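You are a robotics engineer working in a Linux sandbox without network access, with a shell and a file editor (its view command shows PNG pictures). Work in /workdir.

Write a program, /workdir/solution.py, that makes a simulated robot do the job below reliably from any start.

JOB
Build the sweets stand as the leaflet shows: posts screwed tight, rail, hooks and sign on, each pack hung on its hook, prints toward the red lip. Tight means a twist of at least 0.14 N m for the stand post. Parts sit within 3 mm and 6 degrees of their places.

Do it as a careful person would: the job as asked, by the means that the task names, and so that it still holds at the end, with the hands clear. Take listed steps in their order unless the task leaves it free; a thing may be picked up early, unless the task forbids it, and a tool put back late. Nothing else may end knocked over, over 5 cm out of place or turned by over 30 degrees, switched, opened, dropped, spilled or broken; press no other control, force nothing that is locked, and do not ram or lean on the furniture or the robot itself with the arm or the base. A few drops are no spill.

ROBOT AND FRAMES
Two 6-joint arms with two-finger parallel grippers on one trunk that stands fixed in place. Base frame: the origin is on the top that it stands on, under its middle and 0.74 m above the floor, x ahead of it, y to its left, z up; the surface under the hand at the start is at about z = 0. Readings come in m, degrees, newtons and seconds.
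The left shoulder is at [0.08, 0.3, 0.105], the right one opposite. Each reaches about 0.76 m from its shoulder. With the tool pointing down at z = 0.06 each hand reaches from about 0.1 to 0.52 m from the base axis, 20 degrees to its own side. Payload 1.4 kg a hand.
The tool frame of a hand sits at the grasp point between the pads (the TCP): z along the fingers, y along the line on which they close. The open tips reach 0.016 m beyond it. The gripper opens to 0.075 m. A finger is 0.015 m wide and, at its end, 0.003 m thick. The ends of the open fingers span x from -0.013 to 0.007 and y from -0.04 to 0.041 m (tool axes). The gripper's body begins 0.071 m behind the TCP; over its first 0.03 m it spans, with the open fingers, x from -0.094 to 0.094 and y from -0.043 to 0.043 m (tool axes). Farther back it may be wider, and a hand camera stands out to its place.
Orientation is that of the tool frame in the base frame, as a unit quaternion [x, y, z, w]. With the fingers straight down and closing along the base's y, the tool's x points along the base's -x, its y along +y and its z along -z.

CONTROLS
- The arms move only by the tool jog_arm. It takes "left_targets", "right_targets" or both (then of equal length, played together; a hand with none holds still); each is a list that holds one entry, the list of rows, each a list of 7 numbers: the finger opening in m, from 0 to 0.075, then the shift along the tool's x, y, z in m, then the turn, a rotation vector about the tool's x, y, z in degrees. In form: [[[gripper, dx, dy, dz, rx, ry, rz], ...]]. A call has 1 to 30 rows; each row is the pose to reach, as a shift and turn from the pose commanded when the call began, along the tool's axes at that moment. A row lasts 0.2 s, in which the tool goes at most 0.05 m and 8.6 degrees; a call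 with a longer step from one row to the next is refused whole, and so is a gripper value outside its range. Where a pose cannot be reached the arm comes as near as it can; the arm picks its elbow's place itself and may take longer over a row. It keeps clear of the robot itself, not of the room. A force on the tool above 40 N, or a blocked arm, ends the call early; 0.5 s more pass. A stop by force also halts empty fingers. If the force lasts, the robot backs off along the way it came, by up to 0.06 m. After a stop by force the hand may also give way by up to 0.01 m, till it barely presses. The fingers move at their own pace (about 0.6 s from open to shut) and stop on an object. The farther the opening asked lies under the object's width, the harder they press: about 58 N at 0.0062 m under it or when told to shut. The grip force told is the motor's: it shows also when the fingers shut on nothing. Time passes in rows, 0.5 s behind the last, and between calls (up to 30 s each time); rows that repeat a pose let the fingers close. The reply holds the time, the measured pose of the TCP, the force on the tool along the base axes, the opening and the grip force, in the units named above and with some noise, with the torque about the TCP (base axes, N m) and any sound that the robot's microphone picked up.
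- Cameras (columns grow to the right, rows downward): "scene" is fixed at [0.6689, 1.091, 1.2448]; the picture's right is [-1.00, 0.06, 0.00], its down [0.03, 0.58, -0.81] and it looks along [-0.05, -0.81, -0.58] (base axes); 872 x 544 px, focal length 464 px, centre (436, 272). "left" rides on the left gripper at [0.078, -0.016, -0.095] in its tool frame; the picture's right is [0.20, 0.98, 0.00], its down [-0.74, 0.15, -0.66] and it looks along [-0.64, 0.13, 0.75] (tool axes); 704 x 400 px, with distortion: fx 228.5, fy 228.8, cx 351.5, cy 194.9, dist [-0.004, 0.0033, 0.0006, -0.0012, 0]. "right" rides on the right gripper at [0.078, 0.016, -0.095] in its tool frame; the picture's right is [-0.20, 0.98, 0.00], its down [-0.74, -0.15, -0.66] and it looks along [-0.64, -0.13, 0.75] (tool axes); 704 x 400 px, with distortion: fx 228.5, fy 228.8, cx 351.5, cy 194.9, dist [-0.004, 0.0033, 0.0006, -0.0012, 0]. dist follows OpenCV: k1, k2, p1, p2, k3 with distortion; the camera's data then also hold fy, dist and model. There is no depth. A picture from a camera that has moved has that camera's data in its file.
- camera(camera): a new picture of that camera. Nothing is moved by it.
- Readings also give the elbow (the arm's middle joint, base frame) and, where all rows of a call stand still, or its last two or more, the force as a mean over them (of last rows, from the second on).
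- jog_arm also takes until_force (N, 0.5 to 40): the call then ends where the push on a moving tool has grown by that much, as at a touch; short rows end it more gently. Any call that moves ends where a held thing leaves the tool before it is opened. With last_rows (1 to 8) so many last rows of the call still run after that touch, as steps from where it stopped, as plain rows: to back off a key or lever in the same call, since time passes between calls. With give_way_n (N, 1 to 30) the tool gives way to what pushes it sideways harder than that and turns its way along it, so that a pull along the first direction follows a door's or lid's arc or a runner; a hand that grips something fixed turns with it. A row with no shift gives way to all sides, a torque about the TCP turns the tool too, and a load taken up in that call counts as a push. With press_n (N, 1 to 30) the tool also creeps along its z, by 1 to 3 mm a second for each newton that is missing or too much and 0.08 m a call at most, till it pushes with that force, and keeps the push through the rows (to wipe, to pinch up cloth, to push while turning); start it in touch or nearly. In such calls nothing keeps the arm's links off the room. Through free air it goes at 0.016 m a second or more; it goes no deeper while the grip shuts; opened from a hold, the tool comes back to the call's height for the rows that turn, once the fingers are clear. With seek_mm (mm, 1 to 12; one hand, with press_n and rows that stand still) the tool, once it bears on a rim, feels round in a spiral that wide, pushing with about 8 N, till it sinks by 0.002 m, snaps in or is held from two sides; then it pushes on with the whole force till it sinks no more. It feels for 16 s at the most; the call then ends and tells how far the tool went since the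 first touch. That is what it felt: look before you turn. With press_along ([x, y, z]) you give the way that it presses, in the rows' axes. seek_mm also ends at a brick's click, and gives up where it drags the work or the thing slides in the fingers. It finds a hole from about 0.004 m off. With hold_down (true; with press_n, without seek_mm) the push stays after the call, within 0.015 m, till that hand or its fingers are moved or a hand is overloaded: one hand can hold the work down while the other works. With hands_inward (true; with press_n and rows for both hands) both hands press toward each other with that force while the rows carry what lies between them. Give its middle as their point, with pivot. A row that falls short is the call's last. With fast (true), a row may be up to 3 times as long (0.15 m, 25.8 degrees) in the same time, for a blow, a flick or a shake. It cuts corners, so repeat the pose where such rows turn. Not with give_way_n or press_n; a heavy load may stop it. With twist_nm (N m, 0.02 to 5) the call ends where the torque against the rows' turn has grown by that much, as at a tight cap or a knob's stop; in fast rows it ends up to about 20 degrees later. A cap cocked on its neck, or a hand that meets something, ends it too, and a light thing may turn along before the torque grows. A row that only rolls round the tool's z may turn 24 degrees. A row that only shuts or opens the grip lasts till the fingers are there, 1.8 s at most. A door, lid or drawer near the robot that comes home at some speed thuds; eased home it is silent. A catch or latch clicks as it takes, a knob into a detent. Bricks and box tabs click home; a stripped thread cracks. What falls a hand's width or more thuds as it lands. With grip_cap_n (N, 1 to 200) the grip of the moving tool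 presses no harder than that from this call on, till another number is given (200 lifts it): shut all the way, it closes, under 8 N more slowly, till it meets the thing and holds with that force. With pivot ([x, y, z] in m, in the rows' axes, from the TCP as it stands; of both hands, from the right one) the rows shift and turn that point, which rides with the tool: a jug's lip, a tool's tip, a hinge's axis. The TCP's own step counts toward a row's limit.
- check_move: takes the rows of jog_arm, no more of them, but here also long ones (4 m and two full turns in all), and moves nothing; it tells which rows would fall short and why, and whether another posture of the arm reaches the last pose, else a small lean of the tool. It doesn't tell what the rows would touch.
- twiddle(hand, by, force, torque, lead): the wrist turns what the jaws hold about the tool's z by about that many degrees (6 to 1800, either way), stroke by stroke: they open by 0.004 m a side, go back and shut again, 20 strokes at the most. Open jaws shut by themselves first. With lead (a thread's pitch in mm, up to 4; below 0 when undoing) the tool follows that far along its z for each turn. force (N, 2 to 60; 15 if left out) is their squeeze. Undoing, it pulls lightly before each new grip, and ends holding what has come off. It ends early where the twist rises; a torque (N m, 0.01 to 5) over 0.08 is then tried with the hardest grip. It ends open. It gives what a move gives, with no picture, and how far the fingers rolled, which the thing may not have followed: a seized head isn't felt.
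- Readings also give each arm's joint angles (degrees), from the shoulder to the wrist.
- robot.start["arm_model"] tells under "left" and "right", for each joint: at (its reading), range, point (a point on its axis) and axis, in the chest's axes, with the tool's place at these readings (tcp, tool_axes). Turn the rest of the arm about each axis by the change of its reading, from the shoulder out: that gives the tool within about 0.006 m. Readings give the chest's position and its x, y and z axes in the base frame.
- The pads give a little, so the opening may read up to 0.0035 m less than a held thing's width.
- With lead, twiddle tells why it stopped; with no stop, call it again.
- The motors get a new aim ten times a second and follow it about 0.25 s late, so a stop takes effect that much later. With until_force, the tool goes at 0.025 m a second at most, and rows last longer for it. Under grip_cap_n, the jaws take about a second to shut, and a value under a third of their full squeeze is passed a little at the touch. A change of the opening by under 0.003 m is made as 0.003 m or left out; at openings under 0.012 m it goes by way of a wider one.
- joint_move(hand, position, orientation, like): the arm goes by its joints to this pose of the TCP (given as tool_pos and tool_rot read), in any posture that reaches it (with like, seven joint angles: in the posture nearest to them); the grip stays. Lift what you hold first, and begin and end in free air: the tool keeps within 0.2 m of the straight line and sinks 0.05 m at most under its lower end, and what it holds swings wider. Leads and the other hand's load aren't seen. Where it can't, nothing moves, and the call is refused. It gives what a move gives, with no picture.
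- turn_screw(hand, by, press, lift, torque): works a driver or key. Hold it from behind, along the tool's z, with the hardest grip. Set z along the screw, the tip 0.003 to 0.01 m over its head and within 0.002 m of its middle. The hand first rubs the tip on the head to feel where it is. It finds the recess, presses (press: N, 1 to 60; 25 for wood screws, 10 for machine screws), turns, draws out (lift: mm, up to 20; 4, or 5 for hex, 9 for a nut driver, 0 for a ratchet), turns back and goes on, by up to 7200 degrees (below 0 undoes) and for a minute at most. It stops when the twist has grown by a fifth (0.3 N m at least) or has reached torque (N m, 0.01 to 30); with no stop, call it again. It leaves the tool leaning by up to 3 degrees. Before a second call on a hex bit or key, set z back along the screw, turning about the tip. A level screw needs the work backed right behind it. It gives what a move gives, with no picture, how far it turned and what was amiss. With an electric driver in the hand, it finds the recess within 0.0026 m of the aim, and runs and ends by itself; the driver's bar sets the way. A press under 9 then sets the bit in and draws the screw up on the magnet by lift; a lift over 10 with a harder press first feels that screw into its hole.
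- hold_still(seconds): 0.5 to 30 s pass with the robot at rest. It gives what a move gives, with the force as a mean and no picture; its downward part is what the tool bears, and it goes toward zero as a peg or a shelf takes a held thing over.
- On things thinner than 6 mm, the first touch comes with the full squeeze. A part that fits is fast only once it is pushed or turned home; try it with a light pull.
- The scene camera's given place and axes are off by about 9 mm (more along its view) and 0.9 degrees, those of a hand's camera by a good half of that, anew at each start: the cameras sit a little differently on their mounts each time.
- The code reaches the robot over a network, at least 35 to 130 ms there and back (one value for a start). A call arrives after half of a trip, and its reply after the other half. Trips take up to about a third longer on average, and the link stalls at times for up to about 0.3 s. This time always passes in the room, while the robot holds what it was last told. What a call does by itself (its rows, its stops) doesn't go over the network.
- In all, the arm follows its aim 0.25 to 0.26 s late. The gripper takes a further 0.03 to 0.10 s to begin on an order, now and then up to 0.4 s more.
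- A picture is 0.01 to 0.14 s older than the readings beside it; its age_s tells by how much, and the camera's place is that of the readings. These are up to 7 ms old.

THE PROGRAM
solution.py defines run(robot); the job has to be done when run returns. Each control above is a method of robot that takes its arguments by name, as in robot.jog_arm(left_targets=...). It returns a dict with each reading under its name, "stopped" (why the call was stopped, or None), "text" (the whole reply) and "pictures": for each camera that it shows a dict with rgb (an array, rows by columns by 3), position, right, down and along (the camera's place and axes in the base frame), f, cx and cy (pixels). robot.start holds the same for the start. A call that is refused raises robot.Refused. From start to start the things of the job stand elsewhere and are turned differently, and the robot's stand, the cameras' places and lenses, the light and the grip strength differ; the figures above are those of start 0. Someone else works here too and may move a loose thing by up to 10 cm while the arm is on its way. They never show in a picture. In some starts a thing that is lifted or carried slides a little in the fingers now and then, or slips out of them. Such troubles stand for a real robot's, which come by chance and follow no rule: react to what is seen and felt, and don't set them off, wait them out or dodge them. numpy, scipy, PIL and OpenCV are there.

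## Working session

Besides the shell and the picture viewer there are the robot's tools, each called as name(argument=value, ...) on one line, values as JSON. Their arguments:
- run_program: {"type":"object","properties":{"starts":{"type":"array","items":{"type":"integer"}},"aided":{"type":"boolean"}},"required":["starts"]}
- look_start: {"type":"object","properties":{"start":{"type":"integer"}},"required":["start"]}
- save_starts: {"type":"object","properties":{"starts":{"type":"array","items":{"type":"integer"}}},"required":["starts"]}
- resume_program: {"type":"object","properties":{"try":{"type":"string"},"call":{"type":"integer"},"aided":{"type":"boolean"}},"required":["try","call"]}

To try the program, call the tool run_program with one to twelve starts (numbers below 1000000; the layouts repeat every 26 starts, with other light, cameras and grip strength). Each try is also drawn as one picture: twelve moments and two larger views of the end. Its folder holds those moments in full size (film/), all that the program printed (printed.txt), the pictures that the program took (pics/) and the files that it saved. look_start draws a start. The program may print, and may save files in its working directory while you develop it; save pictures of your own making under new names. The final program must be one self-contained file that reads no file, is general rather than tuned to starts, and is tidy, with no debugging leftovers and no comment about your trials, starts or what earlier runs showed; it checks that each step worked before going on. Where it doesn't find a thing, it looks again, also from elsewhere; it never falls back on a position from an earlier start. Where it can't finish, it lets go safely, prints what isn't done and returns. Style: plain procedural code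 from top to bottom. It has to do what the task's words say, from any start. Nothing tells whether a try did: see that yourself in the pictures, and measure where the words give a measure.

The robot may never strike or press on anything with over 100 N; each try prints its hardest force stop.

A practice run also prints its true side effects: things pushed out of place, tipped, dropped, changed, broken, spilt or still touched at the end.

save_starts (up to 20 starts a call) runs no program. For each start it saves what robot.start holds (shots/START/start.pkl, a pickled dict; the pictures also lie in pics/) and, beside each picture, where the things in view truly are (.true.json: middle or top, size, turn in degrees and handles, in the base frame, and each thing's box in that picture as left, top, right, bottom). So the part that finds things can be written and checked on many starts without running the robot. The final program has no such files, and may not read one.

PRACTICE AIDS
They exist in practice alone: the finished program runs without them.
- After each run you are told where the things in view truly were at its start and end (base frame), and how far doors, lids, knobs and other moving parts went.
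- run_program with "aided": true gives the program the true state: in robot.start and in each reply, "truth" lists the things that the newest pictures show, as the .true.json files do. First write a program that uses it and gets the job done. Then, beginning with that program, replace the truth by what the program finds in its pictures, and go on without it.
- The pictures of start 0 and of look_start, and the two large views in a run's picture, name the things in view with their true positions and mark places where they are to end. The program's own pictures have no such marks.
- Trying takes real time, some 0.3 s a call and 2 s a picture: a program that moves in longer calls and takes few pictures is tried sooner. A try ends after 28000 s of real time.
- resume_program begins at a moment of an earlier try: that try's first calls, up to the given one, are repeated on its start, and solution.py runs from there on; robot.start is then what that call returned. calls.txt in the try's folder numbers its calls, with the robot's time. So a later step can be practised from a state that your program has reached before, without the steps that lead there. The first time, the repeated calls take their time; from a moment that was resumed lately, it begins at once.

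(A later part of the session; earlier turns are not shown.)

```bash
cd /workdir/dev; cat src/40_arms.py src/50_vision.py
```

```text
# ---------------------------------------------------------------- arms

JOINTS = [0, 1, 3, 4, 5, 6]
FRICTION = np.array([0.2, 0.62, 0.35, 0.2, 0.2, 0.25]) * DEG
OPEN = 0.075


def read_pose(reply, hand):
    return frame(Rotation.from_quat(reply[hand + "_tool_rot"]).as_matrix(), reply[hand + "_tool_pos"])


def set_up_arms(start):
    for hand in HANDS:
        model = start["arm_model"][hand]
        axes, points = unit(np.array(model["axis"])[JOINTS]), np.array(model["point"])[JOINTS]
        limits = np.array(model["range"])[JOINTS] * DEG
        arms[hand] = SimpleNamespace(
            chest=frame(np.array(start["chest axes"]).T, start["chest position"]),
            tool=frame(Rotation.from_matrix(np.array(model["tool_axes"]).T).as_matrix(), model["tcp"]),
            axes=axes, points=points, screws=np.c_[np.cross(points, axes), axes],
            at=np.array(model["at"])[JOINTS] * DEG, low=limits[:, 0], high=limits[:, 1],
            q=np.array(model["at"])[JOINTS] * DEG, aim=read_pose(start, hand), aim_known=False,
            bias=np.zeros(6), grip=OPEN, holds=None, white=np.full(3, 195.0))
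        picture = start["pictures"][hand]
        view = Rotation.from_matrix(np.c_[picture["right"], picture["down"], picture["along"]]).as_matrix()
        mount = inverse(read_pose(start, hand)) @ frame(view, picture["position"])
        assume(hand + " base", np.eye(4), spread(6, 0.7))
        assume(hand + " zero", np.zeros(6), np.full(6, 2.5 * DEG))
        assume(hand + " slack", np.zeros(6), SLACK)
        assume(hand, np.eye(4), DRIFT)
        assume(hand + " camera", mount, spread((3, 3, 6), 0.4), on=hand)
    take_readings(start)


def solve(hand, goal, q, model=true_chain, margin=1.2 * DEG, care=0.15):
    """Joint readings near q that bring the tool to the goal, and by how much they miss it (a radian counts as care)."""
    arm, weight = arms[hand], np.repeat([1, care], 3)
    low, high = arm.low + margin, arm.high - margin
    for _ in range(40):
        T, screws = model(hand, q)
        error, J = as_nudge(inverse(T) @ goal) * weight, screws * weight[:, None]
        pull = J.T @ error
        J[:, ((q <= low) & (pull < 0)) | ((q >= high) & (pull > 0))] = 0
        step = np.linalg.solve(J.T @ J + 1e-5 * np.eye(6), J.T @ error)
        q = np.clip(q + step * min(1, 0.4 / (np.abs(step).max() + 1e-12)), low, high)
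        if np.abs(step).max() < 1e-4:
            break
    return q, np.linalg.norm(error)


def take_readings(reply):
    for hand, arm in arms.items():
        q = solve(hand, read_pose(reply, hand), np.array(reply[hand + "_joint angles"])[JOINTS] * DEG, chain, -0.1)[0]
        moved = np.maximum(np.abs(q - arm.q) - 0.1 * DEG, 0)
        fade(hand + " slack", np.exp(-moved / DEG), SLACK)
        fade(hand, np.exp(-np.linalg.norm(moved) / (60 * DEG)), DRIFT)
        arm.q, arm.width = q, reply[hand + "_width"]
        arm.force = np.array(reply[hand + "_force"])
    return reply


def lose_aim(hand):
    """After a call that moves by itself, the command lies somewhere within the joints' friction."""
    arm = arms[hand]
    lead = solve(hand, arm.aim, arm.q, chain, -0.1)[0] - arm.q - arm.bias
    arm.aim = chain(hand, arm.q + arm.bias + 0.5 * np.clip(lead, -FRICTION, FRICTION))[0]
    arm.aim_known = False


def regain_aim(robot, hand):
    """In free air, a move by joints to where the hand is makes its command known again."""
    arm = arms[hand]
    if arm.aim_known:
        return
    here = chain(hand, arm.q)[0]
    like = np.insert(arm.q / DEG, 2, 0).tolist()
    try:
        take_readings(robot.joint_move(hand=hand, position=here[:3, 3].tolist(), like=like,
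                                       orientation=Rotation.from_matrix(here[:3, :3]).as_quat().tolist()))
        arm.aim, arm.aim_known = here, True
        arm.bias[:] = 0
    except robot.Refused:
        pass


def send(robot, hand, aims, **options):
    """Commands the tool through these poses, one a row."""
    arm = arms[hand]
    for first in range(0, len(aims), 30):
        batch = aims[first:first + 30]
        steps = [as_nudge(inverse(arm.aim) @ aim) for aim in batch]
        rows = [[float(arm.grip), *step[:3].tolist(), *(step[3:] / DEG).tolist()] for step in steps]
        reply = take_readings(robot.jog_arm(**{hand + "_targets": [rows]}, **options))
        arm.aim = batch[-1]
        if "commanded pose is now the measured one" in reply["text"]:
            arm.aim = chain(hand, arm.q)[0]
        elif reply["stopped"] or "press_n" in options:
            lose_aim(hand)
        if reply["stopped"]:
            break
    return reply


def drive(robot, hand, path, pace=0.03, free=True, **options):
    """Moves through joint readings. Each joint's command leads by what its friction holds back."""
    arm = arms[hand]
    aims, last, start, held, way = [arm.aim], arm.q, arm.q, arm.q, np.zeros(6)
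    for goal in path:
        distance, angle = apart(chain(hand, last)[0], chain(hand, goal)[0])
        count = int(max(distance / pace, angle / (7 * DEG), np.abs(goal - last).max() / (7 * DEG))) + 1
        for q in np.linspace(last, goal, count + 1)[1:]:
            moving = np.abs(q - held) > 0.04 * DEG
            way, held = np.where(moving, np.sign(q - held), way), np.where(moving, q, held)
            command = np.clip(q + arm.bias + way * FRICTION, arm.low, arm.high)
            aim, before = chain(hand, command)[0], aims[-1]
            distance, angle = apart(before, aim)
            parts = int(max(distance / 0.048, angle / (8.4 * DEG))) + 1
            aims += [between(before, aim, (i + 1) / parts) for i in range(parts)]
        last = goal
    reply = send(robot, hand, aims[1:] + aims[-1:], **options)
    if free and not reply["stopped"]:
        short = (command - arm.q - arm.bias - way * FRICTION) * np.abs(way)
        short = np.where(np.abs(arm.q - start) > 0.04 * DEG, short, np.where(short * way > 0, short, 0))
        arm.bias += 0.3 * short
    return reply
# ---------------------------------------------------------------- pictures

EDGE_ERROR = spread(0.15, 0.03)
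GAMMA = 1.7
SURPRISE = 40
BENCH = 0.08, 0.55, 0.49


def ramp(x, zero, one):
    return np.clip((x - zero) / (one - zero), 0, 1)


def colour_maps(rgb):
    """For each colour, how well each pixel fits it, from 0 to 1. The picture is scaled so that white is 1."""
    hue, tint, light = cv2.split(cv2.cvtColor(rgb.astype(np.float32), cv2.COLOR_RGB2HSV))
    dark = ramp(light, 0.43, 0.3) * ramp(tint * light, 0.14, 0.1)

    def coloured(middle, width, least):
        near = ramp(np.abs((hue - middle + 180) % 360 - 180), width + 4, width - 4)
        return np.maximum(near * ramp(tint, least - 0.08, least + 0.08), 0.45 * dark)

    return {"white": ramp(tint, 0.27, 0.17) * ramp(light, 0.36, 0.5), "black": dark,
            "any": np.ones_like(hue), "metal": 0.2 + 0.8 * ramp(tint * light, 0.2, 0.11),
            "red": coloured(358, 17, 0.42), "yellow": coloured(46, 15, 0.54),
            "green": coloured(145, 32, 0.28), "blue": coloured(220, 20, 0.28), "purple": coloured(275, 30, 0.3)}


def make_view(hand, picture):
    rgb = cv2.GaussianBlur(picture["rgb"].astype(np.float32) ** GAMMA, (0, 0), 0.6) ** (1 / GAMMA)
    return SimpleNamespace(hand=hand, camera=hand + " camera", rgb=rgb, size=rgb.shape[1::-1],
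                           maps=colour_maps(rgb / arms[hand].white),
                           failed={}, searched=[],  # DEV
                           focal=np.array([picture["f"], picture.get("fy", picture["f"])]),
                           centre=np.array([picture["cx"], picture["cy"]]), dist=picture.get("dist", np.zeros(5)))


def project(view, points):
    """Pixels of points in the camera's frame."""
    x, y = (points[:, :2] / np.maximum(points[:, 2:], 0.005)).T
    k1, k2, p1, p2, k3 = view.dist
    r2 = np.minimum(x * x + y * y, 5)
    radial = 1 + r2 * (k1 + r2 * (k2 + r2 * k3))
    return np.c_[x * radial + 2 * p1 * x * y + p2 * (r2 + 2 * x * x),
                 y * radial + p1 * (r2 + 2 * y * y) + 2 * p2 * x * y] * view.focal + view.centre


def pixel_slopes(view, X, points, normals):
    """How far the points move along these picture directions as their frame X is nudged."""
    seen = apply(X, points)
    flat = normals * view.focal / seen[:, 2:]
    along = np.c_[flat, -(flat * seen[:, :2]).sum(1) / seen[:, 2]] @ X[:3, :3]
    return np.c_[along, np.cross(points, along)]


def hand_solids(T, width, with_camera=True):
    """The solids of a hand at the pose T, each with its pose."""
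    fingers = [(one, T @ frame(np.diag([1, side, 1]), (0, side * width / 2, 0))) for side in (-1, 1) for one in FINGER]
    return fingers + [(one, T) for one in PALM + [CAMERA_BODY] * with_camera]


def screens(view, but):
    """All solids that may hide a part, with their poses seen from the camera."""
    back = inverse(pose(view.camera))
    found = [pair for hand in HANDS for pair in hand_solids(back @ pose(hand), arms[hand].width, hand != view.hand)]
    for name in KIND:
        if name in value and name not in but:
            X = back @ pose(name)
            found += [(one, X) for one in SHAPES[KIND[name]].solids]
    return found


def unhidden(solids, points):
    """Which points (camera's frame) no solid hides."""
    free = np.ones(len(points), bool)
    for one, X in solids:
        back = inverse(X)
        free[free] = ~crossed(one, back[:3, 3], apply(back, points[free]))
    return free


def outline(view, model, X, others, spacing=3):
    """The edge points of a part at X that show in the picture, with their outward directions there."""
    points, tangents, one, two = model.edges.transpose(1, 0, 2)
    eye = unit(inverse(X)[:3, 3] - points)
    a, b = (eye * one).sum(1), (eye * two).sum(1)
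    border = np.where(model.is_rim, a > 0.2, (a > 0) != (b > 0))
    crease = ~model.is_rim & (np.minimum(a, b) > 0.15) & ((one * two).sum(1) < 0.5)
    seen = apply(X, points)
    pixels = project(view, seen)
    keep = np.flatnonzero((border | crease) & (seen[:, 2] > 0.03)
                          & (pixels > 4).all(1) & (pixels < np.subtract(view.size, 5)).all(1))
    keep = keep[np.unique(pixels[keep] // spacing @ (1, 1000), return_index=True)[1]]
    keep = keep[unhidden([(one, X) for one in model.solids] + others, seen[keep])]
    along = unit(project(view, apply(X, points[keep] + 0.1 * MM * unit(tangents[keep]))) - pixels[keep])
    normals = np.c_[-along[:, 1], along[:, 0]]
    outward = np.where(model.is_rim[:, None], two, one + two)[keep]
    outward = project(view, apply(X, points[keep] + 0.1 * MM * outward)) - pixels[keep]
    normals *= np.sign((normals * outward).sum(1, keepdims=True) + 1e-9)
    within = 1.03 * (seen[keep] - np.c_[2.5 * normals / view.focal, np.zeros(len(keep))] * seen[keep, 2:])
    clear = np.ones(len(keep), bool)
    for printed in model.solids:
        if inverse(X)[:3, 3] @ printed.facing > printed.corners[0] @ printed.facing:
            clear &= unhidden([(printed, X)], within) | (model.edge_colour[keep] == printed.colour)
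    keep = keep[clear]
    _, edge, counts = np.unique(np.c_[tangents, one, two][keep].round(3), axis=0, return_inverse=True, return_counts=True)
    return SimpleNamespace(points=points[keep], pixels=pixels[keep], normals=normals[clear],
                           weights=1 / (1 + counts[edge.ravel()] / 10),
                           border=border[keep], colours=model.edge_colour[keep])


def profiles(image, pixels, normals, steps):
    """The image along the normal of each point, averaged over three pixels along its edge."""
    total = 0
    for side in (-1, 0, 1):
        at = (pixels + side * normals[:, ::-1] * (1, -1))[:, None] + steps[:, None] * normals[:, None]
        total = total + cv2.remap(image, at.astype(np.float32), None, cv2.INTER_CUBIC, borderMode=cv2.BORDER_REPLICATE)
    return total / 3


def edge_scores(view, line, reach):
    """Along each point's normal: the steps in pixels, and how good an edge in the part's colour lies there."""
    steps = np.arange(-2 * int(reach + 4), 2 * int(reach + 4) + 1) / 2
    rgb = profiles(view.rgb, line.pixels, line.normals, steps).clip(0)
    contrast, slope = (np.linalg.norm(np.roll(tones, -1, 1) - np.roll(tones, 1, 1), axis=2) for tones in (rgb, rgb ** GAMMA))
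    fit = np.ones_like(slope)
    for colour in set(line.colours):
        chosen = line.colours == colour
        fit[chosen] = profiles(view.maps[colour], line.pixels[chosen], line.normals[chosen], steps).clip(0, 1)
    within = np.maximum(np.roll(fit, 3, 1), np.roll(fit, 6, 1))
    beyond = np.minimum(np.roll(fit, -3, 1), np.roll(fit, -6, 1))
    colours = np.where(line.border[:, None], within * (1 - 0.5 * beyond), 0.7 * np.maximum(within, beyond))
    before, after = np.roll(slope, 1, 1), np.roll(slope, -1, 1)
    peaks = (slope >= before) & (slope > after) & (contrast > 2.5) & (np.abs(steps) <= reach)
    finer = (0.25 * (before - after) / np.minimum(before - 2 * slope + after, -1e-6)).clip(-0.5, 0.5)
    return steps + finer, peaks * colours * contrast / (contrast + 8)


def best_nudge(view, line, J, doubt, reach):
    """Tries many small motions of an outline at once, ever closer round the best, for the one with most edges."""
    scores = edge_scores(view, line, reach)[1] * line.weights[:, None]
    columns, rows = np.arange(scores.shape[1]), np.arange(len(scores))[:, None]
    prior, random = np.linalg.inv(doubt), np.random.default_rng(0)
    mean, cloud = np.zeros(6), np.linalg.inv(prior / 2 + J.T @ J / len(J) / (0.35 * reach) ** 2)
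    for _ in range(9):
        blur = max(0.8, 0.4 * np.sqrt(((J @ cloud) * J).sum(1).mean()))
        blurred = scores.copy()
        for by in range(1, int(5 * blur)):
            wider = np.maximum(scores[:, (columns - by).clip(0)], scores[:, (columns + by).clip(max=columns[-1])])
            blurred = np.maximum(blurred, wider * np.exp(-0.5 * (by / 2 / blur) ** 2))
        tries = mean + random.standard_normal((800, 6)) @ np.linalg.cholesky(cloud).T
        at = np.rint(2 * J @ tries.T + columns[-1] / 2).astype(int).clip(0, columns[-1])
        total = blurred[rows, at].sum(0) - 0.1 * ((tries @ prior) * tries).sum(1)
        best = tries[np.argsort(-total)[:30]]
        mean, cloud = best.mean(0), np.cov(best.T) + 0.1 * cloud
        if blur == 0.8:
            break
    return mean


def fit_edges(view, trace, expected, doubt, limit=24):
    """Fits a pose (camera's frame) to the picture's edges. trace(X) gives the outline at the pose X."""
    X, prior = expected, np.linalg.inv(doubt)
    for stage in range(4):
        line = trace(X)
        if line.border.sum() < 10:
            return None
        J = pixel_slopes(view, X, line.points, line.normals)
        if stage < 2:
            reach = min(limit, 2 + 4 * np.sqrt(((J @ doubt) * J).sum(1).max()))
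            X, limit = X @ nudge(best_nudge(view, line, J, doubt, reach)), max(4, reach / 3)
            continue
        steps, scores = edge_scores(view, line, 2.5)
        best = np.arange(len(steps)), (scores * np.exp(-0.5 * (steps / 1.2) ** 2)).argmax(1)
        targets, quality = line.pixels + steps[best][:, None] * line.normals, scores[best]
        for _ in range(3):
            miss = ((targets - project(view, apply(X, line.points))) * line.normals).sum(1)
            J = pixel_slopes(view, X, line.points, line.normals)
            weight = line.weights * quality / (1 + (miss / 0.6) ** 2) / 0.6 ** 2
            H, pull = J.T @ (J * weight[:, None]), J.T @ (weight * miss)
            last, X = X, X @ nudge(np.linalg.solve(H + prior, pull + prior @ as_nudge(inverse(X) @ expected)))
    noise = np.linalg.inv(H + np.diag(spread(200, 60) ** -2))
    measured, noise = last @ nudge(noise @ pull), noise + np.diag(EDGE_ERROR ** 2)
    good = (quality > 0.1) & (np.abs(miss) < 1.3)
    return SimpleNamespace(pose=X, measured=measured, noise=noise, line=line, good=good, size=line.border.sum(),
                           support=support(J[line.border], good[line.border]), share=good[line.border].mean())


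def support(J, good):
    """The share of an outline that the picture bears out, along the direction in which it is least."""
    ways = unit(J[:, :3])
    return eigvalsh(ways[good].T @ ways[good] + 4 * good.mean() * np.eye(3), ways.T @ ways + 4 * np.eye(3))[0]


def surprise(view, name, fit):
    """How far a fit lies from what was believed, in squared standard deviations."""
    expected, J = relative(name, view.camera)
    off = as_nudge(inverse(expected) @ fit.measured)
    return off @ np.linalg.solve(J @ cov @ J.T + fit.noise, off)


def fit_part(view, name):
    expected, J = relative(name, view.camera)
    model, others = SHAPES[KIND[name]], screens(view, [name])
    return fit_edges(view, lambda X: outline(view, model, X, others), expected, J @ cov @ J.T)


def calibrate_mount(view):
    """The open fingers show how the camera sits on its hand."""
    shares = np.linspace(0.1, 0.9, 9)[:, None, None]
    ends = np.concatenate([(FINGER_EDGES + (0, arms[view.hand].width / 2, 0)) * (1, side, 1) for side in (-1, 1)])
    points = (ends[:, 0] + shares * (ends[:, 1] - ends[:, 0])).reshape(-1, 3)
    tangents = np.tile(ends[:, 1] - ends[:, 0], (len(shares), 1))

    def trace(X):
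        pixels = project(view, apply(X, points))
        along = unit(project(view, apply(X, points + 0.01 * tangents)) - pixels)
        return SimpleNamespace(points=points, pixels=pixels, normals=along[:, ::-1] * (1, -1),
                               weights=np.full(len(points), 0.5), border=np.ones(len(points), bool),
                               colours=np.full(len(points), "any"))

    expected, J = relative(view.hand, view.camera)
    fit = fit_edges(view, trace, expected, J @ cov @ J.T, limit=40)
    if fit.support > 0.7:
        insist(view.hand, view.camera, fit.measured, fit.noise)
    return fit


def paint(view, solids, canvas, corner=(0, 0), ink=1):
    for one, X in solids:
        seen = apply(X, one.corners)
        if seen[:, 2].min() > 0.005:
            hull = cv2.convexHull(((project(view, seen) - corner) * 16).astype(np.int32))
            cv2.fillConvexPoly(canvas, hull, ink, shift=4)
    return canvas


def overlap(view, model, X, blob, open_to_view):
    """How well the part's silhouette at X, in its colours, covers a blob of the picture: 0 to 1."""
    seen = apply(X, model.corners)
    pixels = project(view, seen)
    (x0, y0), (x1, y1) = (bound.clip(0, view.size).astype(int) for bound in (pixels.min(0), pixels.max(0) + 1))
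    if x1 <= x0 or y1 <= y0 or seen[:, 2].min() < 0.01:
        return 0
    window, eye = np.s_[y0:y1, x0:x1], inverse(X)[:3, 3]
    agrees = np.full((y1 - y0, x1 - x0), np.nan, np.float32)
    for one in model.solids:
        if one.colour != "metal" and (eye - one.corners[0]) @ one.facing >= 0:
            drawn = paint(view, [(one, X)], np.zeros(agrees.shape, np.uint8), (x0, y0)) > 0
            np.copyto(agrees, view.maps[one.colour][window], where=drawn)
    drawn = (agrees >= 0) & open_to_view[window]
    return agrees[drawn].sum() / (drawn.sum() + blob.area - (blob.mask[window] & drawn).sum())


def climb(score, X, step):
    """Shifts and turns a pose on the level as long as its score grows."""
    best = score(X)
    for scale in (1, 0.5, 0.25, 0.125):
        for _ in range(8):
            around = shift(*X[:3, 3])
            moves = [around @ nudge(np.eye(6)[axis] * size * scale * side) @ inverse(around) @ X
                     for axis, size in ((0, step), (1, step), (5, 12 * DEG)) for side in (-1, 1)]
            scores = [score(move) for move in moves]
            if max(scores) <= best:
                break
            best, X = max(scores), moves[np.argmax(scores)]
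    return best, X


def guesses(view, name):
    """Poses in the room at which the part would look like some blob of the picture, the best first."""
    model, camera = SHAPES[KIND[name]], pose(view.camera)
    back, blank = inverse(camera), np.zeros(view.size[::-1], np.uint8)
    covered = cv2.dilate(paint(view, screens(view, view.missed), blank), np.ones((5, 5))) > 0
    mask = cv2.morphologyEx(((view.maps[model.colour] > 0.5) & ~covered).astype(np.uint8), cv2.MORPH_OPEN, np.ones((2, 2)))
    count, labels, stats, centres = cv2.connectedComponentsWithStats(mask)
    length = np.ptp(model.solids[0].corners, axis=0).max()
    middles = [one.corners.mean(0) for one in model.solids[:2] if one.colour == model.colour]
    found = []
    for label in np.flatnonzero(stats[1:, 4] > 40) + 1:
        ray = camera[:3, :3] @ np.r_[(centres[label] - view.centre) / view.focal, 1]
        blob = SimpleNamespace(mask=labels == label, area=stats[label, 4])

        def score(X, blob=blob):
            return overlap(view, model, back @ X, blob, ~covered)

        for rest, sigma in RESTS[KIND[name]]:
            seeds = []
            for middle in apply(rest, np.array(middles)):
                depth = (middle[2] - camera[2, 3]) / min(ray[2], -1e-6)
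                x, y, _ = camera[:3, 3] + depth * ray
                extent = stats[label, 2:4].max() * depth / view.focal[0]
                if BENCH[0] < x < BENCH[1] and abs(y) < BENCH[2] and 0.3 < extent / length < 3.5:
                    seeds += [shift(x, y) @ turn(z=yaw) @ shift(*-middle[:2]) @ rest for yaw in range(0, 360, 15)]
            seed = max(seeds, key=score, default=None)
            if seeds and score(seed) > 0.15:
                found.append((*climb(score, seed, min(length / 3, 0.016)), score, sigma))
    return sorted((guess for guess in found if guess[0] > 0.5), key=lambda guess: -guess[0])[:3]


def set_down(name, X, sigma):
    """Starts a part afresh at X, with a spread that is given along the room's axes."""
    assume(name, X, np.zeros(6))
    loosen(name, sigma, frame(X[:3, :3].T))


def middle_of(name):
    return apply(pose(name), SHAPES[KIND[name]].solids[0].corners.mean(0))


def search(view, name):
    """Looks all over the picture for a loose part. Where it is found, it is taken to be there from now on."""
    saved, best = (dict(value), dict(parent), cov.copy()), None
    for _, X, likeness, sigma in guesses(view, name):
        around = shift(*apply(X, SHAPES[KIND[name]].solids[0].corners.mean(0)))
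        for yaw in {"hook": (0, 90, 180, 270), "post": (0,)}.get(KIND[name], (0, 180)):
            set_down(name, around @ turn(z=yaw) @ inverse(around) @ X, sigma)
            fit = fit_part(view, name)
            if fit and fit.size >= 25:
                fit.merit = fit.support + fit.share + likeness(pose(view.camera) @ fit.pose)
                if best is None or fit.merit > best[0].merit:
                    best = fit, value[name], sigma
    value.clear()
    value.update(saved[0])
    parent.update(saved[1])
    cov[:] = saved[2]
    if best is None or best[0].support < 0.72 or best[0].merit < 2.3:
        return None
    fit, X, sigma = best
    if name not in value or surprise(view, name, fit) > SURPRISE:
        set_down(name, X, sigma)
    return fit


def take_in(view, name, fit):
    fit.surprise = surprise(view, name, fit)  # DEV
    insist(name, view.camera, fit.measured, fit.noise)
    view.fits[name] = fit
    if name == "foot":
        on_white = (fit.line.pixels - 4 * fit.line.normals)[fit.good & (fit.line.colours == "white")]
        if len(on_white) > 100:
            x, y = on_white.astype(int).T
            arms[view.hand].white = np.median(view.rgb[y, x], axis=0)


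def let_slide(name, mm, degrees):
    """A held part may slide between the pads and turn about the line on which they close."""
    loosen(name, spread((mm, mm / 10, mm), (degrees / 10, degrees, degrees / 10)), inverse(value[name]) @ PINCH)


def agrees(view, name, fit):
    return fit is not None and fit.support > 0.55 and surprise(view, name, fit) < SURPRISE


def study(view, loose):
    """Takes in all that a picture shows. Loose parts that are not where they were are searched for."""
    view.fits, view.missed, gone = {}, [], []
    for name in KIND:
        fit = fit_part(view, name) if name in value else None
        if name == arms[view.hand].holds and not agrees(view, name, fit):
            let_slide(name, 4, 6)
            fit = fit_part(view, name)
        if agrees(view, name, fit):
            take_in(view, name, fit)
        elif name not in value or fit:
            view.missed.append(name)
            view.failed[name] = fit  # DEV
            if fit: fit.surprise = surprise(view, name, fit)  # DEV
            if fit and fit.size >= 25 and fit.share < 0.4:
                gone.append(name)
    for name in [name for name in view.missed if name in loose]:
        fit = search(view, name)
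        if fit:
            take_in(view, name, fit)
            view.missed.remove(name)
            view.searched.append(name)  # DEV
            for twin in loose:
                if twin != name and twin in value and np.linalg.norm(middle_of(twin) - middle_of(name)) < 12 * MM:
                    del value[twin]
        elif name in gone and name in value and name != "foot":
            del value[name]
```

```bash
cd /workdir/dev; cat src/60_moves.py src/70_handling.py
```

```text
# ---------------------------------------------------------------- moving and looking

ROOMY = 0.03
LOOKOUTS = np.array([(54, 3, 83, 84, 98, 38), (42, 8, 80, 84, 81, -47), (43, 2, 88, 86, 90, -92),
                     (24, -7, 99, 86, 70, -66), (5, -5, 95, 80, 90, -85), (16, -11, 98, 86, 91, 16)]) * DEG
PARKED = np.array([1, 5, 84, 73, 90, 1]) * DEG


def attitude(heading, pitch):
    """The tool pointing down with its camera looking along the heading, then raised toward it by the pitch."""
    return turn(y=180 - pitch, z=heading)


def other_hand(hand):
    return HANDS[1 - HANDS.index(hand)]


def reach(hand, goal):
    """Joint readings for a pose of the tool, or None where it is out of reach."""
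    arm = arms[hand]
    for seed in (arm.q, LOOKOUTS[1], LOOKOUTS[0]):
        q, miss = solve(hand, goal, seed)
        if miss < 0.3 * MM:
            return q
    return None


def obstacles(hand, ignore=()):
    """Points on all that a hand must keep clear of."""
    other = other_hand(hand)
    solids = hand_solids(pose(other), arms[other].width)
    for name in KIND:
        if name in value and parent[name] != hand and name not in ignore:
            seat = [HOOK_SEAT] if KIND[name] == "hook" and parent[name] is None else []
            solids += [(one, pose(name)) for one in SHAPES[KIND[name]].solids + seat]
    return np.concatenate([apply(X, one.skin) for one, X in solids])


def clearance(solids, cloud):
    """The least gap between the solids and the obstacles or the board, as far as ROOMY."""
    least = ROOMY
    for one, X in solids:
        corners = apply(X, one.corners)
        low, high = corners.min(0), corners.max(0)
        near = cloud[((cloud > low - least) & (cloud < high + least)).all(1)]
        least = min(least, low[2] - BOARD_TOP, -inside(one, apply(inverse(X), near)).max(initial=-ROOMY))
    return least


def with_load(hand, T, width):
    """The solids of a hand at the pose T and of what it holds."""
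    name = arms[hand].holds
    load = [(one, T @ value[name]) for one in SHAPES[KIND[name]].solids] if name else []
    return hand_solids(T, width) + load


def raised(hand, q, height):
    """Joint readings near q with the tool at that height or above. The tool leans where it must."""
    T = true_chain(hand, q)[0]
    return solve(hand, shift(z=max(0, height - T[2, 3])) @ T, q, care=0.02)[0]


def plan(hand, goal):
    """A way to these joint readings: straight if that is free, else over the top."""
    arm, cloud = arms[hand], obstacles(hand)

    def gap(q):
        return clearance(with_load(hand, true_chain(hand, q)[0], max(arm.width, arm.grip)), cloud)

    enough = min(20 * MM, gap(arm.q) - 2 * MM, gap(goal) - 2 * MM)
    lowest = min(true_chain(hand, q)[0][2, 3] for q in (arm.q, goal))
    best = -np.inf, None
    for height in lowest + np.arange(0, 0.3, 0.025):
        way = [arm.q, raised(hand, arm.q, height), raised(hand, goal, height), goal]
        legs = [np.linspace(a, b, int(np.abs(b - a).max() / (2.5 * DEG)) + 2) for a, b in zip(way, way[1:])]
        ends = min(gap(q) for q in np.r_[legs[0], legs[2]])
        middle = min(gap(q) for q in legs[1])
        if ends >= enough and middle >= (20 * MM if len(legs[1]) > 4 else enough):
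            return way[1:]
        best = max(best, (min(ends, middle), way[1:]), key=lambda found: found[0])
    if best[0] < min(enough, 5 * MM):
        raise Trouble("no free way for the " + hand + " hand")
    return best[1]


def travel(robot, hand, goal):
    """Goes through free air to joint readings, pausing at the corners of the way."""
    way = plan(hand, goal)
    reply = drive(robot, hand, [q for corner in way for q in (corner, corner)])
    if reply["stopped"]:
        raise Trouble(f"the {hand} hand was stopped on its way: {reply['stopped']}")
    regain_aim(robot, hand)


def glide(robot, hand, goal, pace=0.012, **options):
    """Moves the tool along a straight line."""
    start, q, way = pose(hand), arms[hand].q, []
    count = int(apart(start, goal)[0] / 0.015) + 1
    for i in range(count):
        q = solve(hand, between(start, goal, (i + 1) / count), q)[0]
        way.append(q)
    return drive(robot, hand, way, pace, **options)


def set_grip(robot, hand, opening, **options):
    arms[hand].grip = opening
    return send(robot, hand, [arms[hand].aim] * 2, **options)


def loose_parts():
    return [name for name in KIND if parent.get(name) is None or name not in value]


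def look(robot, hand, wanted=()):
    """Takes a picture with that hand's camera and takes in what it shows."""
    view = make_view(hand, robot.camera(camera=hand)["pictures"][hand])
    if arms[hand].width > OPEN - 1.5 * MM:
        calibrate_mount(view)
    study(view, [name for name in loose_parts() if name in wanted or name not in value])
    dev_view(view)  # DEV
    return view


def park(robot, hand):
    if np.abs(arms[hand].q - PARKED).max() > 5 * DEG:
        travel(robot, hand, PARKED)


def survey(robot):
    """Both hands look over the bench from several sides. That finds the parts and shows what is off in the arms."""
    for hand in HANDS:
        calibrate_mount(make_view(hand, robot.start["pictures"][hand]))
        drive(robot, hand, [PARKED])
        regain_aim(robot, hand)
    for hand in HANDS:
        for q in LOOKOUTS:
            drive(robot, hand, [q])
            look(robot, hand, KIND)
        drive(robot, hand, [PARKED])
# ---------------------------------------------------------------- taking and placing

HOVER = 30 * MM
LEANING = [attitude(heading, pitch) for pitch in (10, 16, 20, 23, 26, 30) for heading in (-90, 90)]


def handling(tips, attitudes, width, opening, squeeze=200):
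    """How a kind of part is held: where the fingertips go (mm) and how the tool may stand, in the part's frame."""
    grasps = [shift(*np.multiply(tip, MM)) @ way @ inverse(TIP) for way in attitudes for tip in tips]
    return SimpleNamespace(grasps=grasps, width=width * MM, opening=opening * MM, squeeze=squeeze)


HANDLING = {"post": handling([(0, 0, 72)], [attitude(heading, 0) for heading in range(0, 360, 30)], 26, 48),
            "rail": handling([(0, 0, 6)], LEANING, 30, 48),
            "hook": handling([(0, 0, 11.5)], LEANING, 18, 30),
            "sign": handling([(-11.7, 0, 34)], LEANING, 3, 22),
            **{colour + " pack": handling([(0, 18, 72)], LEANING, 2, 20, 20) for colour in PACKS}}


def ease(hand, goal, opening, cloud, lift):
    """From 0 to 1: how much room the joints and the hand have at a pose and above it. Below 0 if it won't do."""
    arm, least = arms[hand], 1
    for T in (goal, shift(z=lift) @ goal):
        q = reach(hand, T)
        if q is None:
            return -1
        least = min(least, np.minimum(q - arm.low, arm.high - q).min() / (4 * DEG))
    solids = hand_solids(goal, opening)
    return min(least, clearance(solids, cloud) / (2 * MM))


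def choose_grasp(name, places, hands, lift):
    """The hand, grasp and place that leave the most room both where the part is and where it goes."""
    how, best = HANDLING[KIND[name]], (0,)
    for hand in hands:
        cloud = obstacles(hand, [name])
        for grasp in how.grasps:
            here = ease(hand, pose(name) @ grasp, how.opening, cloud, HOVER)
            for place in places if here > 0 else ():
                there = pose("foot") @ place @ grasp
                merit = min(here, ease(hand, there, how.opening, cloud, lift))
                merit *= 1 - 0.2 * awkwardness(hand, pose(name) @ grasp) - 0.2 * awkwardness(hand, there)
                if merit > best[0]:
                    best = merit, hand, grasp, place
    if len(best) == 1:
        raise Trouble(f"no hand can bring the {name} to its place")
    return best[1:]


def awkwardness(hand, T):
    """From 0 to about 1: how far the tool stands from the shoulder, leans, and looks away from the bench's middle."""
    outward = T[:3, 3] - apply(arms[hand].chest, arms[hand].points[0])
    inward = unit(np.array([0.3, 0, T[2, 3]]) - T[:3, 3])
    return np.linalg.norm(outward[:2]) + (1 + T[2, 2]) + 0.1 * (1 + T[:3, 0] @ inward)


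def find(robot, name, hands=HANDS):
    """Looks from one lookout after another until the part shows."""
    for hand in hands:
        for q in LOOKOUTS:
            travel(robot, hand, q)
            if name in look(robot, hand, [name]).fits:
                return park(robot, hand)
        park(robot, hand)
    raise Trouble(f"the {name} is nowhere to be seen")


def still_there(robot, hand, name):
    """Looks whether a loose part lies where the hand is heading for."""
    aimed = pose(name)
    loosen(name, spread((1, 1, 0), (0, 0, 1.5)), frame(aimed[:3, :3].T))
    if name not in look(robot, hand, [name]).fits:
        return False
    distance, angle = apart(aimed, pose(name))
    return distance < 6 * MM and angle < 8 * DEG


def settle(robot, hand, goal, within=0.7 * MM):
    for _ in range(6):
        glide(robot, hand, goal)
        if np.linalg.norm(apply(pose(hand), TIP[:3, 3]) - apply(goal, TIP[:3, 3])) < within:
            break


def pick(robot, hand, name, grasp):
    """Takes a part. Returns False, with the hand clear, if it has been moved or was missed."""
    arm, how = arms[hand], HANDLING[KIND[name]]
    set_grip(robot, hand, how.opening)
    depth = SHAPES[KIND[name]].corners[:, 2].max() - apply(grasp, TIP[:3, 3])[2]
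    above = solve(hand, shift(z=depth + 15 * MM) @ pose(name) @ grasp, reach(hand, pose(name) @ grasp))[0]
    travel(robot, hand, above)
    if not still_there(robot, hand, name):
        return False
    settle(robot, hand, shift(z=depth + 3 * MM) @ pose(name) @ grasp, 1.5 * MM)
    if still_there(robot, hand, name):
        glide(robot, hand, shift(z=2 * MM) @ pose(name) @ grasp)
        if still_there(robot, hand, name):
            settle(robot, hand, pose(name) @ grasp)
            dlog("grasp off", mmdeg(inverse(pose(name) @ grasp) @ pose(hand)))  # DEV
            set_grip(robot, hand, 0, grip_cap_n=how.squeeze)
            dlog("width", arm.width)  # DEV
            if how.width - 4 * MM < arm.width < how.width + 2 * MM:
                take_hold(hand, name, grasp)
                return True
            set_grip(robot, hand, how.opening)
    drive(robot, hand, [above])
    return False


def take_hold(hand, name, grasp):
    """The pads centre the part between them and turn it flat to them."""
    hand_over(name, hand)
    arms[hand].holds = name
    axes = grasp @ PINCH
    loosen(name, spread((0.4, 1.5, 0.3), (1.5, 0.5, 1.5)), axes)
    insist(name, hand, inverse(grasp), turned_spread(spread((50, 0.3, 50), (0.5, 50, 0.5)), axes))


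def watch(robot, hand):
    """Looks at what the hand holds and at the stand."""
    name = arms[hand].holds
    let_slide(name, 0.3, 0.3)
    view = look(robot, hand, ["foot"])
    if name not in view.fits:
        raise Trouble(f"the {name} is not in the hand as it should be")
    return view


def tool_for(name, place):
    """Where the tool has to be for the part that it holds to lie at a place of the stand."""
    return pose("foot") @ place @ inverse(value[name])


def offsets(name, place, points):
    """How far these points of the part (mm) lie from where they belong, in the stand's axes."""
    points = np.multiply(points, MM)
    return apply(relative(name, "foot")[0], points) - apply(place, points)


def line_up(robot, hand, place, points, within, along=2):
    """Brings the held part to a place until a picture shows its points in line with it."""
    name = arms[hand].holds

    def in_line():
        off = np.abs(offsets(name, place, points))
        dlog("off", (offsets(name, place, points) / MM).round(1).tolist(), mmdeg(inverse(place) @ relative(name, "foot")[0]))  # DEV
        return off[:, along].max() < 2 * MM and np.linalg.norm(np.delete(off, along, 1), axis=1).max() < within

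    for _ in range(4):
        for _ in range(5):
            glide(robot, hand, tool_for(name, place))
            if in_line():
                break
        watch(robot, hand)
        if in_line():
            return


def lower(robot, hand, place, heights, points):
    """Lowers the held part toward a place step by step, and tells how high it has stayed."""
    name = arms[hand].holds
    for height in heights:
        glide(robot, hand, tool_for(name, shift(z=height * MM) @ place), pace=0.004, free=False)
        reached = offsets(name, place, points)[:, 2].mean() / MM
        dlog("lower", height, (offsets(name, place, points) / MM).round(1).tolist(), arms[hand].force)  # DEV
        if reached > height + 3:
            break
    return reached


def let_go(robot, hand):
    """Opens the fingers. From now on the part rides with the stand."""
    arm = arms[hand]
    name, arm.holds = arm.holds, None
    hand_over(name, "foot")
    loosen(name, spread(1.5, 1.5))
    set_grip(robot, hand, HANDLING[KIND[name]].opening)


def rise(robot, hand, by):
    """Lifts the hand straight up as far as it can, and lets it lean for the rest."""
    way, start = [arms[hand].q], pose(hand)
    for height in np.linspace(0, by, int(by / 0.01) + 2)[1:]:
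        way.append(solve(hand, shift(z=height) @ start, way[-1], care=0.05)[0])
    return drive(robot, hand, way[1:], pace=0.008, free=False)
```

```bash
cd /workdir/dev; cat src/80_job.py src/90_dev.py build.py mont.py; cat e5.py
```

```text
# ---------------------------------------------------------------- the steps of the leaflet

RAIL_AT = shift(STUD_X * MM, 0, (PLATE + POST_BODY) * MM)
ON_RAIL = shift(z=RAIL_HEIGHT * MM) @ RAIL_AT
ENDS = [(0, STUD_Y, 0), (0, -STUD_Y, 0)]
TIGHT = 0.2


def fetch(robot, name, hand, grasp, place, lift):
    """Takes a part and carries it over its place."""
    dlog("FETCH", name, hand, mmdeg(grasp), "pitch %.0f" % (np.arccos(-grasp[2, 2]) / DEG))  # DEV
    if not pick(robot, hand, name, grasp):
        raise Trouble(f"the {name} was not where the hand reached for it")
    rise(robot, hand, HOVER)
    watch(robot, hand)
    dlog("held", mmdeg(grasp @ value[name]))  # DEV
    goal = tool_for(name, shift(z=lift) @ place)
    travel(robot, hand, solve(hand, goal, reach(hand, pose("foot") @ place @ grasp))[0])
    watch(robot, hand)


def sits(robot, hand, name, place, play):
    """Looks whether a part sits at its place. If it does, it is known to be there to within its play."""
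    assume(name, place, spread(1.5, 1.5), on="foot")
    if name not in look(robot, hand, ["foot"]).fits:
        return False
    distance, angle = apart(value[name], place)
    dlog("SITS", name, mmdeg(inverse(place) @ value[name]))  # DEV
    if distance > 2 * MM or angle > 4 * DEG:
        return False
    insist(name, "foot", place, np.diag(play ** 2))
    return True


def hold_foot(robot, hand, side):
    """Presses the foot down, well away from the stud on that side."""
    cloud, best = obstacles(hand, ["foot"]), (-np.inf, None)
    for y in (-110, -80, -50):
        for heading in range(0, 360, 30):
            spot = pose("foot") @ shift(0, side * y * MM, PLATE * MM) @ attitude(heading, 0) @ inverse(TIP)
            if ease(hand, shift(z=3 * MM) @ spot, 0, cloud, HOVER) > 0.9:
                room = min(clearance(hand_solids(shift(z=HOVER) @ spot, 0), cloud), 0.015)
                best = max(best, (room - 0.02 * awkwardness(hand, spot), spot), key=lambda found: found[0])
    spot = best[1]
    if spot is None:
        raise Trouble("there is no room to hold the foot down")
    set_grip(robot, hand, 0, grip_cap_n=200)
    travel(robot, hand, reach(hand, shift(z=HOVER) @ spot))
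    look(robot, hand, ["foot"])
    glide(robot, hand, shift(z=2 * MM) @ spot)
    send(robot, hand, [arms[hand].aim] * 8, press_n=12, hold_down=True)


def wrist_stroke(hand, axis):
    """Joint readings for the longest clockwise turn, up to half a turn, that the tool can make about an upright axis."""
    arm, cloud = arms[hand], obstacles(hand, KIND)
    x, y = -(inverse(axis) @ pose(hand))[:2, 0]
    heading, sides = np.arctan2(y, x) / DEG, []
    for step in (6.5, -6.5):
        q, side = arm.q, []
        for i in range(1, 28):
            goal = axis @ attitude(heading + i * step, 0)
            q, miss = solve(hand, goal, q, margin=2.5 * DEG)
            if miss > 0.2 * MM or clearance(hand_solids(goal, OPEN), cloud) < 15 * MM:
                break
            side.append(q)
        sides.append(side)
    back = sides[0][:max(14, 27 - len(sides[1]))][::-1]
    return back, ([solve(hand, axis @ attitude(heading, 0), arm.q)[0]] + sides[1])[:28 - len(back)]


def screw_tight(robot, hand, name, place):
    """Turns the held post stroke by stroke, until it has stopped the wrist twice in a row."""
    axis = pose("foot") @ shift(*place[:2, 3], relative(hand, "foot")[0][2, 3] - MM)
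    back, ahead = wrist_stroke(hand, axis)
    stroke, at, stops = back + ahead, len(back), 0
    if len(stroke) < 8:
        raise Trouble("there is no room to turn the " + name)
    for _ in range(2500 // int(6.5 * len(stroke))):
        reply = drive(robot, hand, stroke[at:], free=False, twist_nm=TIGHT)
        begun, at = at, np.linalg.norm(np.array(stroke) - arms[hand].q, axis=1).argmin()
        stopped = "torque" in (reply["stopped"] or "")
        dlog("stroke", begun, at, len(stroke), stopped, arms[hand].width)  # DEV
        stops = stopped * (1 + stops * (at - begun < 5))
        if stops == 2:
            return
        set_grip(robot, hand, HANDLING["post"].opening)
        drive(robot, hand, stroke[at::-1])
        at = 0
        set_grip(robot, hand, 0)
    raise Trouble(f"the {name} does not get tight")


def fit_post(robot, name, side):
    stud = shift(STUD_X * MM, side * STUD_Y * MM, PLATE * MM)
    hand, grasp, place = choose_grasp(name, [stud @ turn(z=angle) for angle in range(0, 360, 30)], HANDS, 25 * MM)
    holder = other_hand(hand)
    park(robot, hand)
    hold_foot(robot, holder, side)
    fetch(robot, name, hand, grasp, place, 25 * MM)
    line_up(robot, hand, shift(z=(STUD_TOP - PLATE + 3) * MM) @ place, [(0, 0, 0)], 0.7 * MM)
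    if lower(robot, hand, place, (8, 5, 2), [(0, 0, 0)]) > 7.5:
        raise Trouble(f"the {name} did not go onto its stud")
    screw_tight(robot, hand, name, place)
    let_go(robot, hand)
    rise(robot, holder, HOVER)
    rise(robot, hand, 2 * HOVER)
    return sits(robot, hand, name, stud, spread(0.2, 0.2))


def fit_rail(robot, name):
    hand, grasp, place = choose_grasp(name, [RAIL_AT, RAIL_AT @ turn(z=180)], HANDS, 45 * MM)
    park(robot, other_hand(hand))
    fetch(robot, name, hand, grasp, place, 45 * MM)
    line_up(robot, hand, shift(z=36 * MM) @ place, ENDS, 1 * MM)
    dev_save("overrail")  # DEV
    lower(robot, hand, place, (30, 27, 24, 20, 16, 12, 8, 4, 0, -3), ENDS)
    watch(robot, hand)
    let_go(robot, hand)
    rise(robot, hand, HOVER)
    return sits(robot, hand, name, place, spread((0.5, 0.5, 0.2), (0.1, 0.3, 0.15)))


def run(robot):
    robot = DevRobot(robot)  # DEV
    set_up_arms(robot.start)
    survey(robot)
    for side in (1, -1):
        stud = apply(pose("foot"), np.array([STUD_X, side * STUD_Y, 0]) * MM)
        name = min((name for name in loose_parts() if KIND[name] == "post"), key=lambda name: np.linalg.norm(middle_of(name) - stud))
        print(name, fit_post(robot, name, side))
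        dev_save(f"post{side}")  # DEV
    print(fit_rail(robot, "rail"))
    dev_save("rail")  # DEV
# DEV{
DEV = SimpleNamespace(n=0, robot=None, calls=0, quiet=False, last=None)


def dev_overlay(view, s=2):
    im = cv2.resize(np.clip(view.rgb, 0, 255).astype(np.uint8)[:, :, ::-1], None, fx=s, fy=s, interpolation=cv2.INTER_CUBIC)
    for f in {**view.failed, **view.fits}.values():
        if f is None:
            continue
        for p, g, b in zip(f.line.pixels, f.good, f.line.border):
            cv2.circle(im, tuple(np.round(((p + .5) * s - .5) * 16).astype(int)), int(8 + 3 * s),
                       ((0, 255, 0) if b else (255, 255, 0)) if g else ((255, 0, 255) if b else (0, 128, 255)), -1, cv2.LINE_AA, 4)
    return np.ascontiguousarray(im[::-1, ::-1])


def dev_view(view):
    DEV.n += 1
    if DEV.robot is None:
        return
    cv2.imwrite(f"o{DEV.n:03d}.jpg", dev_overlay(view), [cv2.IMWRITE_JPEG_QUALITY, 88])
    short = lambda n: n[:2] + n[-1] if n[-1] != "k" else n[:3]
    dlog(f"o{DEV.n}", view.hand[0], *["%s%s:%.2f/%d" % ("*" * (n in view.searched), short(n), f.support, f.surprise) for n, f in view.fits.items()],
         "|", *["%s:%.2f/%d" % (short(n), f.support, f.surprise) for n, f in view.failed.items() if f])


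def dlog(*a):
    if DEV.robot is not None:
        with open("log.txt", "a") as f:
            print(f"[{DEV.calls}]", *a, file=f)


def mmdeg(v):
    v = as_nudge(v) if np.ndim(v) == 2 else v
    return "(" + " ".join("%.1f" % x for x in np.r_[v[:3] / MM, v[3:] / DEG]) + ")"


def dev_save(tag):
    dlog("CHECKPOINT", tag)
    pickle.dump((DEV.calls, DEV.n, value, parent, cov, arms), open(f"cp_{tag.replace(' ', '')}.pkl", "wb"))


def dev_load(blob):
    DEV.calls, DEV.n, v, p, c, a = pickle.loads(blob)
    value.update(v), parent.update(p), arms.update(a)
    cov[:] = c


class DevRobot:
    def __init__(self, robot):
        self.robot, self.start, self.Refused = robot, robot.start, robot.Refused
        DEV.robot = self

    def __getattr__(self, name):
        def call(**k):
            try:
                r = getattr(self.robot, name)(**k)
            finally:
                DEV.calls += 1
            DEV.last = r
            opts = {a: b for a, b in k.items() if "targets" not in a and a not in ("position", "orientation", "like", "camera", "hand")}
            if name not in ("camera", "joint_move") and (opts or r.get("stopped") or "sound" in r["text"].lower() or "heard" in r["text"].lower()):
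                keys = [key for key in r if key not in ("text", "pictures", "truth", "stopped") and not key.startswith(("left_", "right_", "chest"))]
                dlog(name, opts, r.get("stopped"), {key: r[key] for key in keys})
            return r
        return call
# DEV}
#!/usr/bin/env python
"""build.py [extra.py] : dev build (extra replaces the run file); build.py final : strip DEV lines"""
import sys,glob,re,os
os.chdir(os.path.dirname(os.path.abspath(__file__)))
arg=sys.argv[1:] 
files=sorted(glob.glob('src/*.py'))
final=arg==['final']
src='\n\n\n'.join(open(f).read().strip('\n') for f in files)+'\n'
if final:
    src=re.sub(r'\n*# DEV\{.*?# DEV\}','',src,flags=re.S)
    src=''.join(l for l in src.splitlines(True) if '# DEV' not in l)
else:
    open('sol.py','w').write(src)
    for a in arg: src+='\n\n'+open(a).read()
open('../solution.py','w').write(src)
compile(src,'solution.py','exec')
print(len(src.splitlines()),'lines')
#!/usr/bin/env python
"""mont.py run n1 n2 ... : montage of overlays -> v/a.png ; env Z=1 gives centre crops"""
import cv2,numpy as np,sys,glob,os
d=glob.glob('/workdir/runs/'+sys.argv[1])[0];I=[]
for i in sys.argv[2:]:
    im=cv2.imread(f'{d}/o{int(i):03d}.jpg')
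    im=im[250:650,352:1056] if os.environ.get('Z') else cv2.resize(im,(704,400),interpolation=cv2.INTER_AREA)
    im=np.ascontiguousarray(im);cv2.putText(im,i,(5,20),0,.7,(0,255,255),2);I.append(im)
if len(I)%2:I.append(I[0]*0)
cv2.imwrite('/workdir/v/a.png',np.vstack([np.hstack(I[i:i+2]) for i in range(0,len(I),2)]))
def run(robot):
    dev_load(open('/workdir/runs/020_start1/cp_screw.pkl','rb').read());robot=DevRobot(robot)
    hand='right';arm=arms[hand];F0=FRICTION.copy()
    axis = pose("foot") @ shift(STUD_X*MM,-STUD_Y*MM, relative(hand, "foot")[0][2, 3] - MM)
    back, ahead = wrist_stroke(hand, axis)
    stroke, at = back + ahead, len(back)
    def regrip(q):
        set_grip(robot, hand, .048);a=arm.aim;arm.aim_known=False;regain_aim(robot,hand);drive(robot,hand,q);set_grip(robot,hand,0)
    for label,fine,lead,tw in (('fast',1,1,.2),('fast',1,1,.1),('slow',2,1,.1),('nolead',1,0,.1),('half',1,.5,.1),('slownolead',2,0,.1)):
        out=[]
        for k in range(4):
            S=stroke if k%2==0 else stroke[::-1]
            now=np.linalg.norm(np.array(S) - arm.q, axis=1).argmin()
            if now>0: regrip(S[now::-1])
            FRICTION[:]=F0*lead
            way=[a+(b-a)*(i+1)/fine for a,b in zip(S,S[1:]) for i in range(fine)]
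            r=drive(robot,hand,way,free=False,twist_nm=tw);FRICTION[:]=F0
            now=np.linalg.norm(np.array(S) - arm.q, axis=1).argmin()
            out.append('%s%d(%.2f)'%('STOP' if r['stopped'] else '',now,r[hand+'_wrist_torque'][2]))
        print(label,tw,*out)
```

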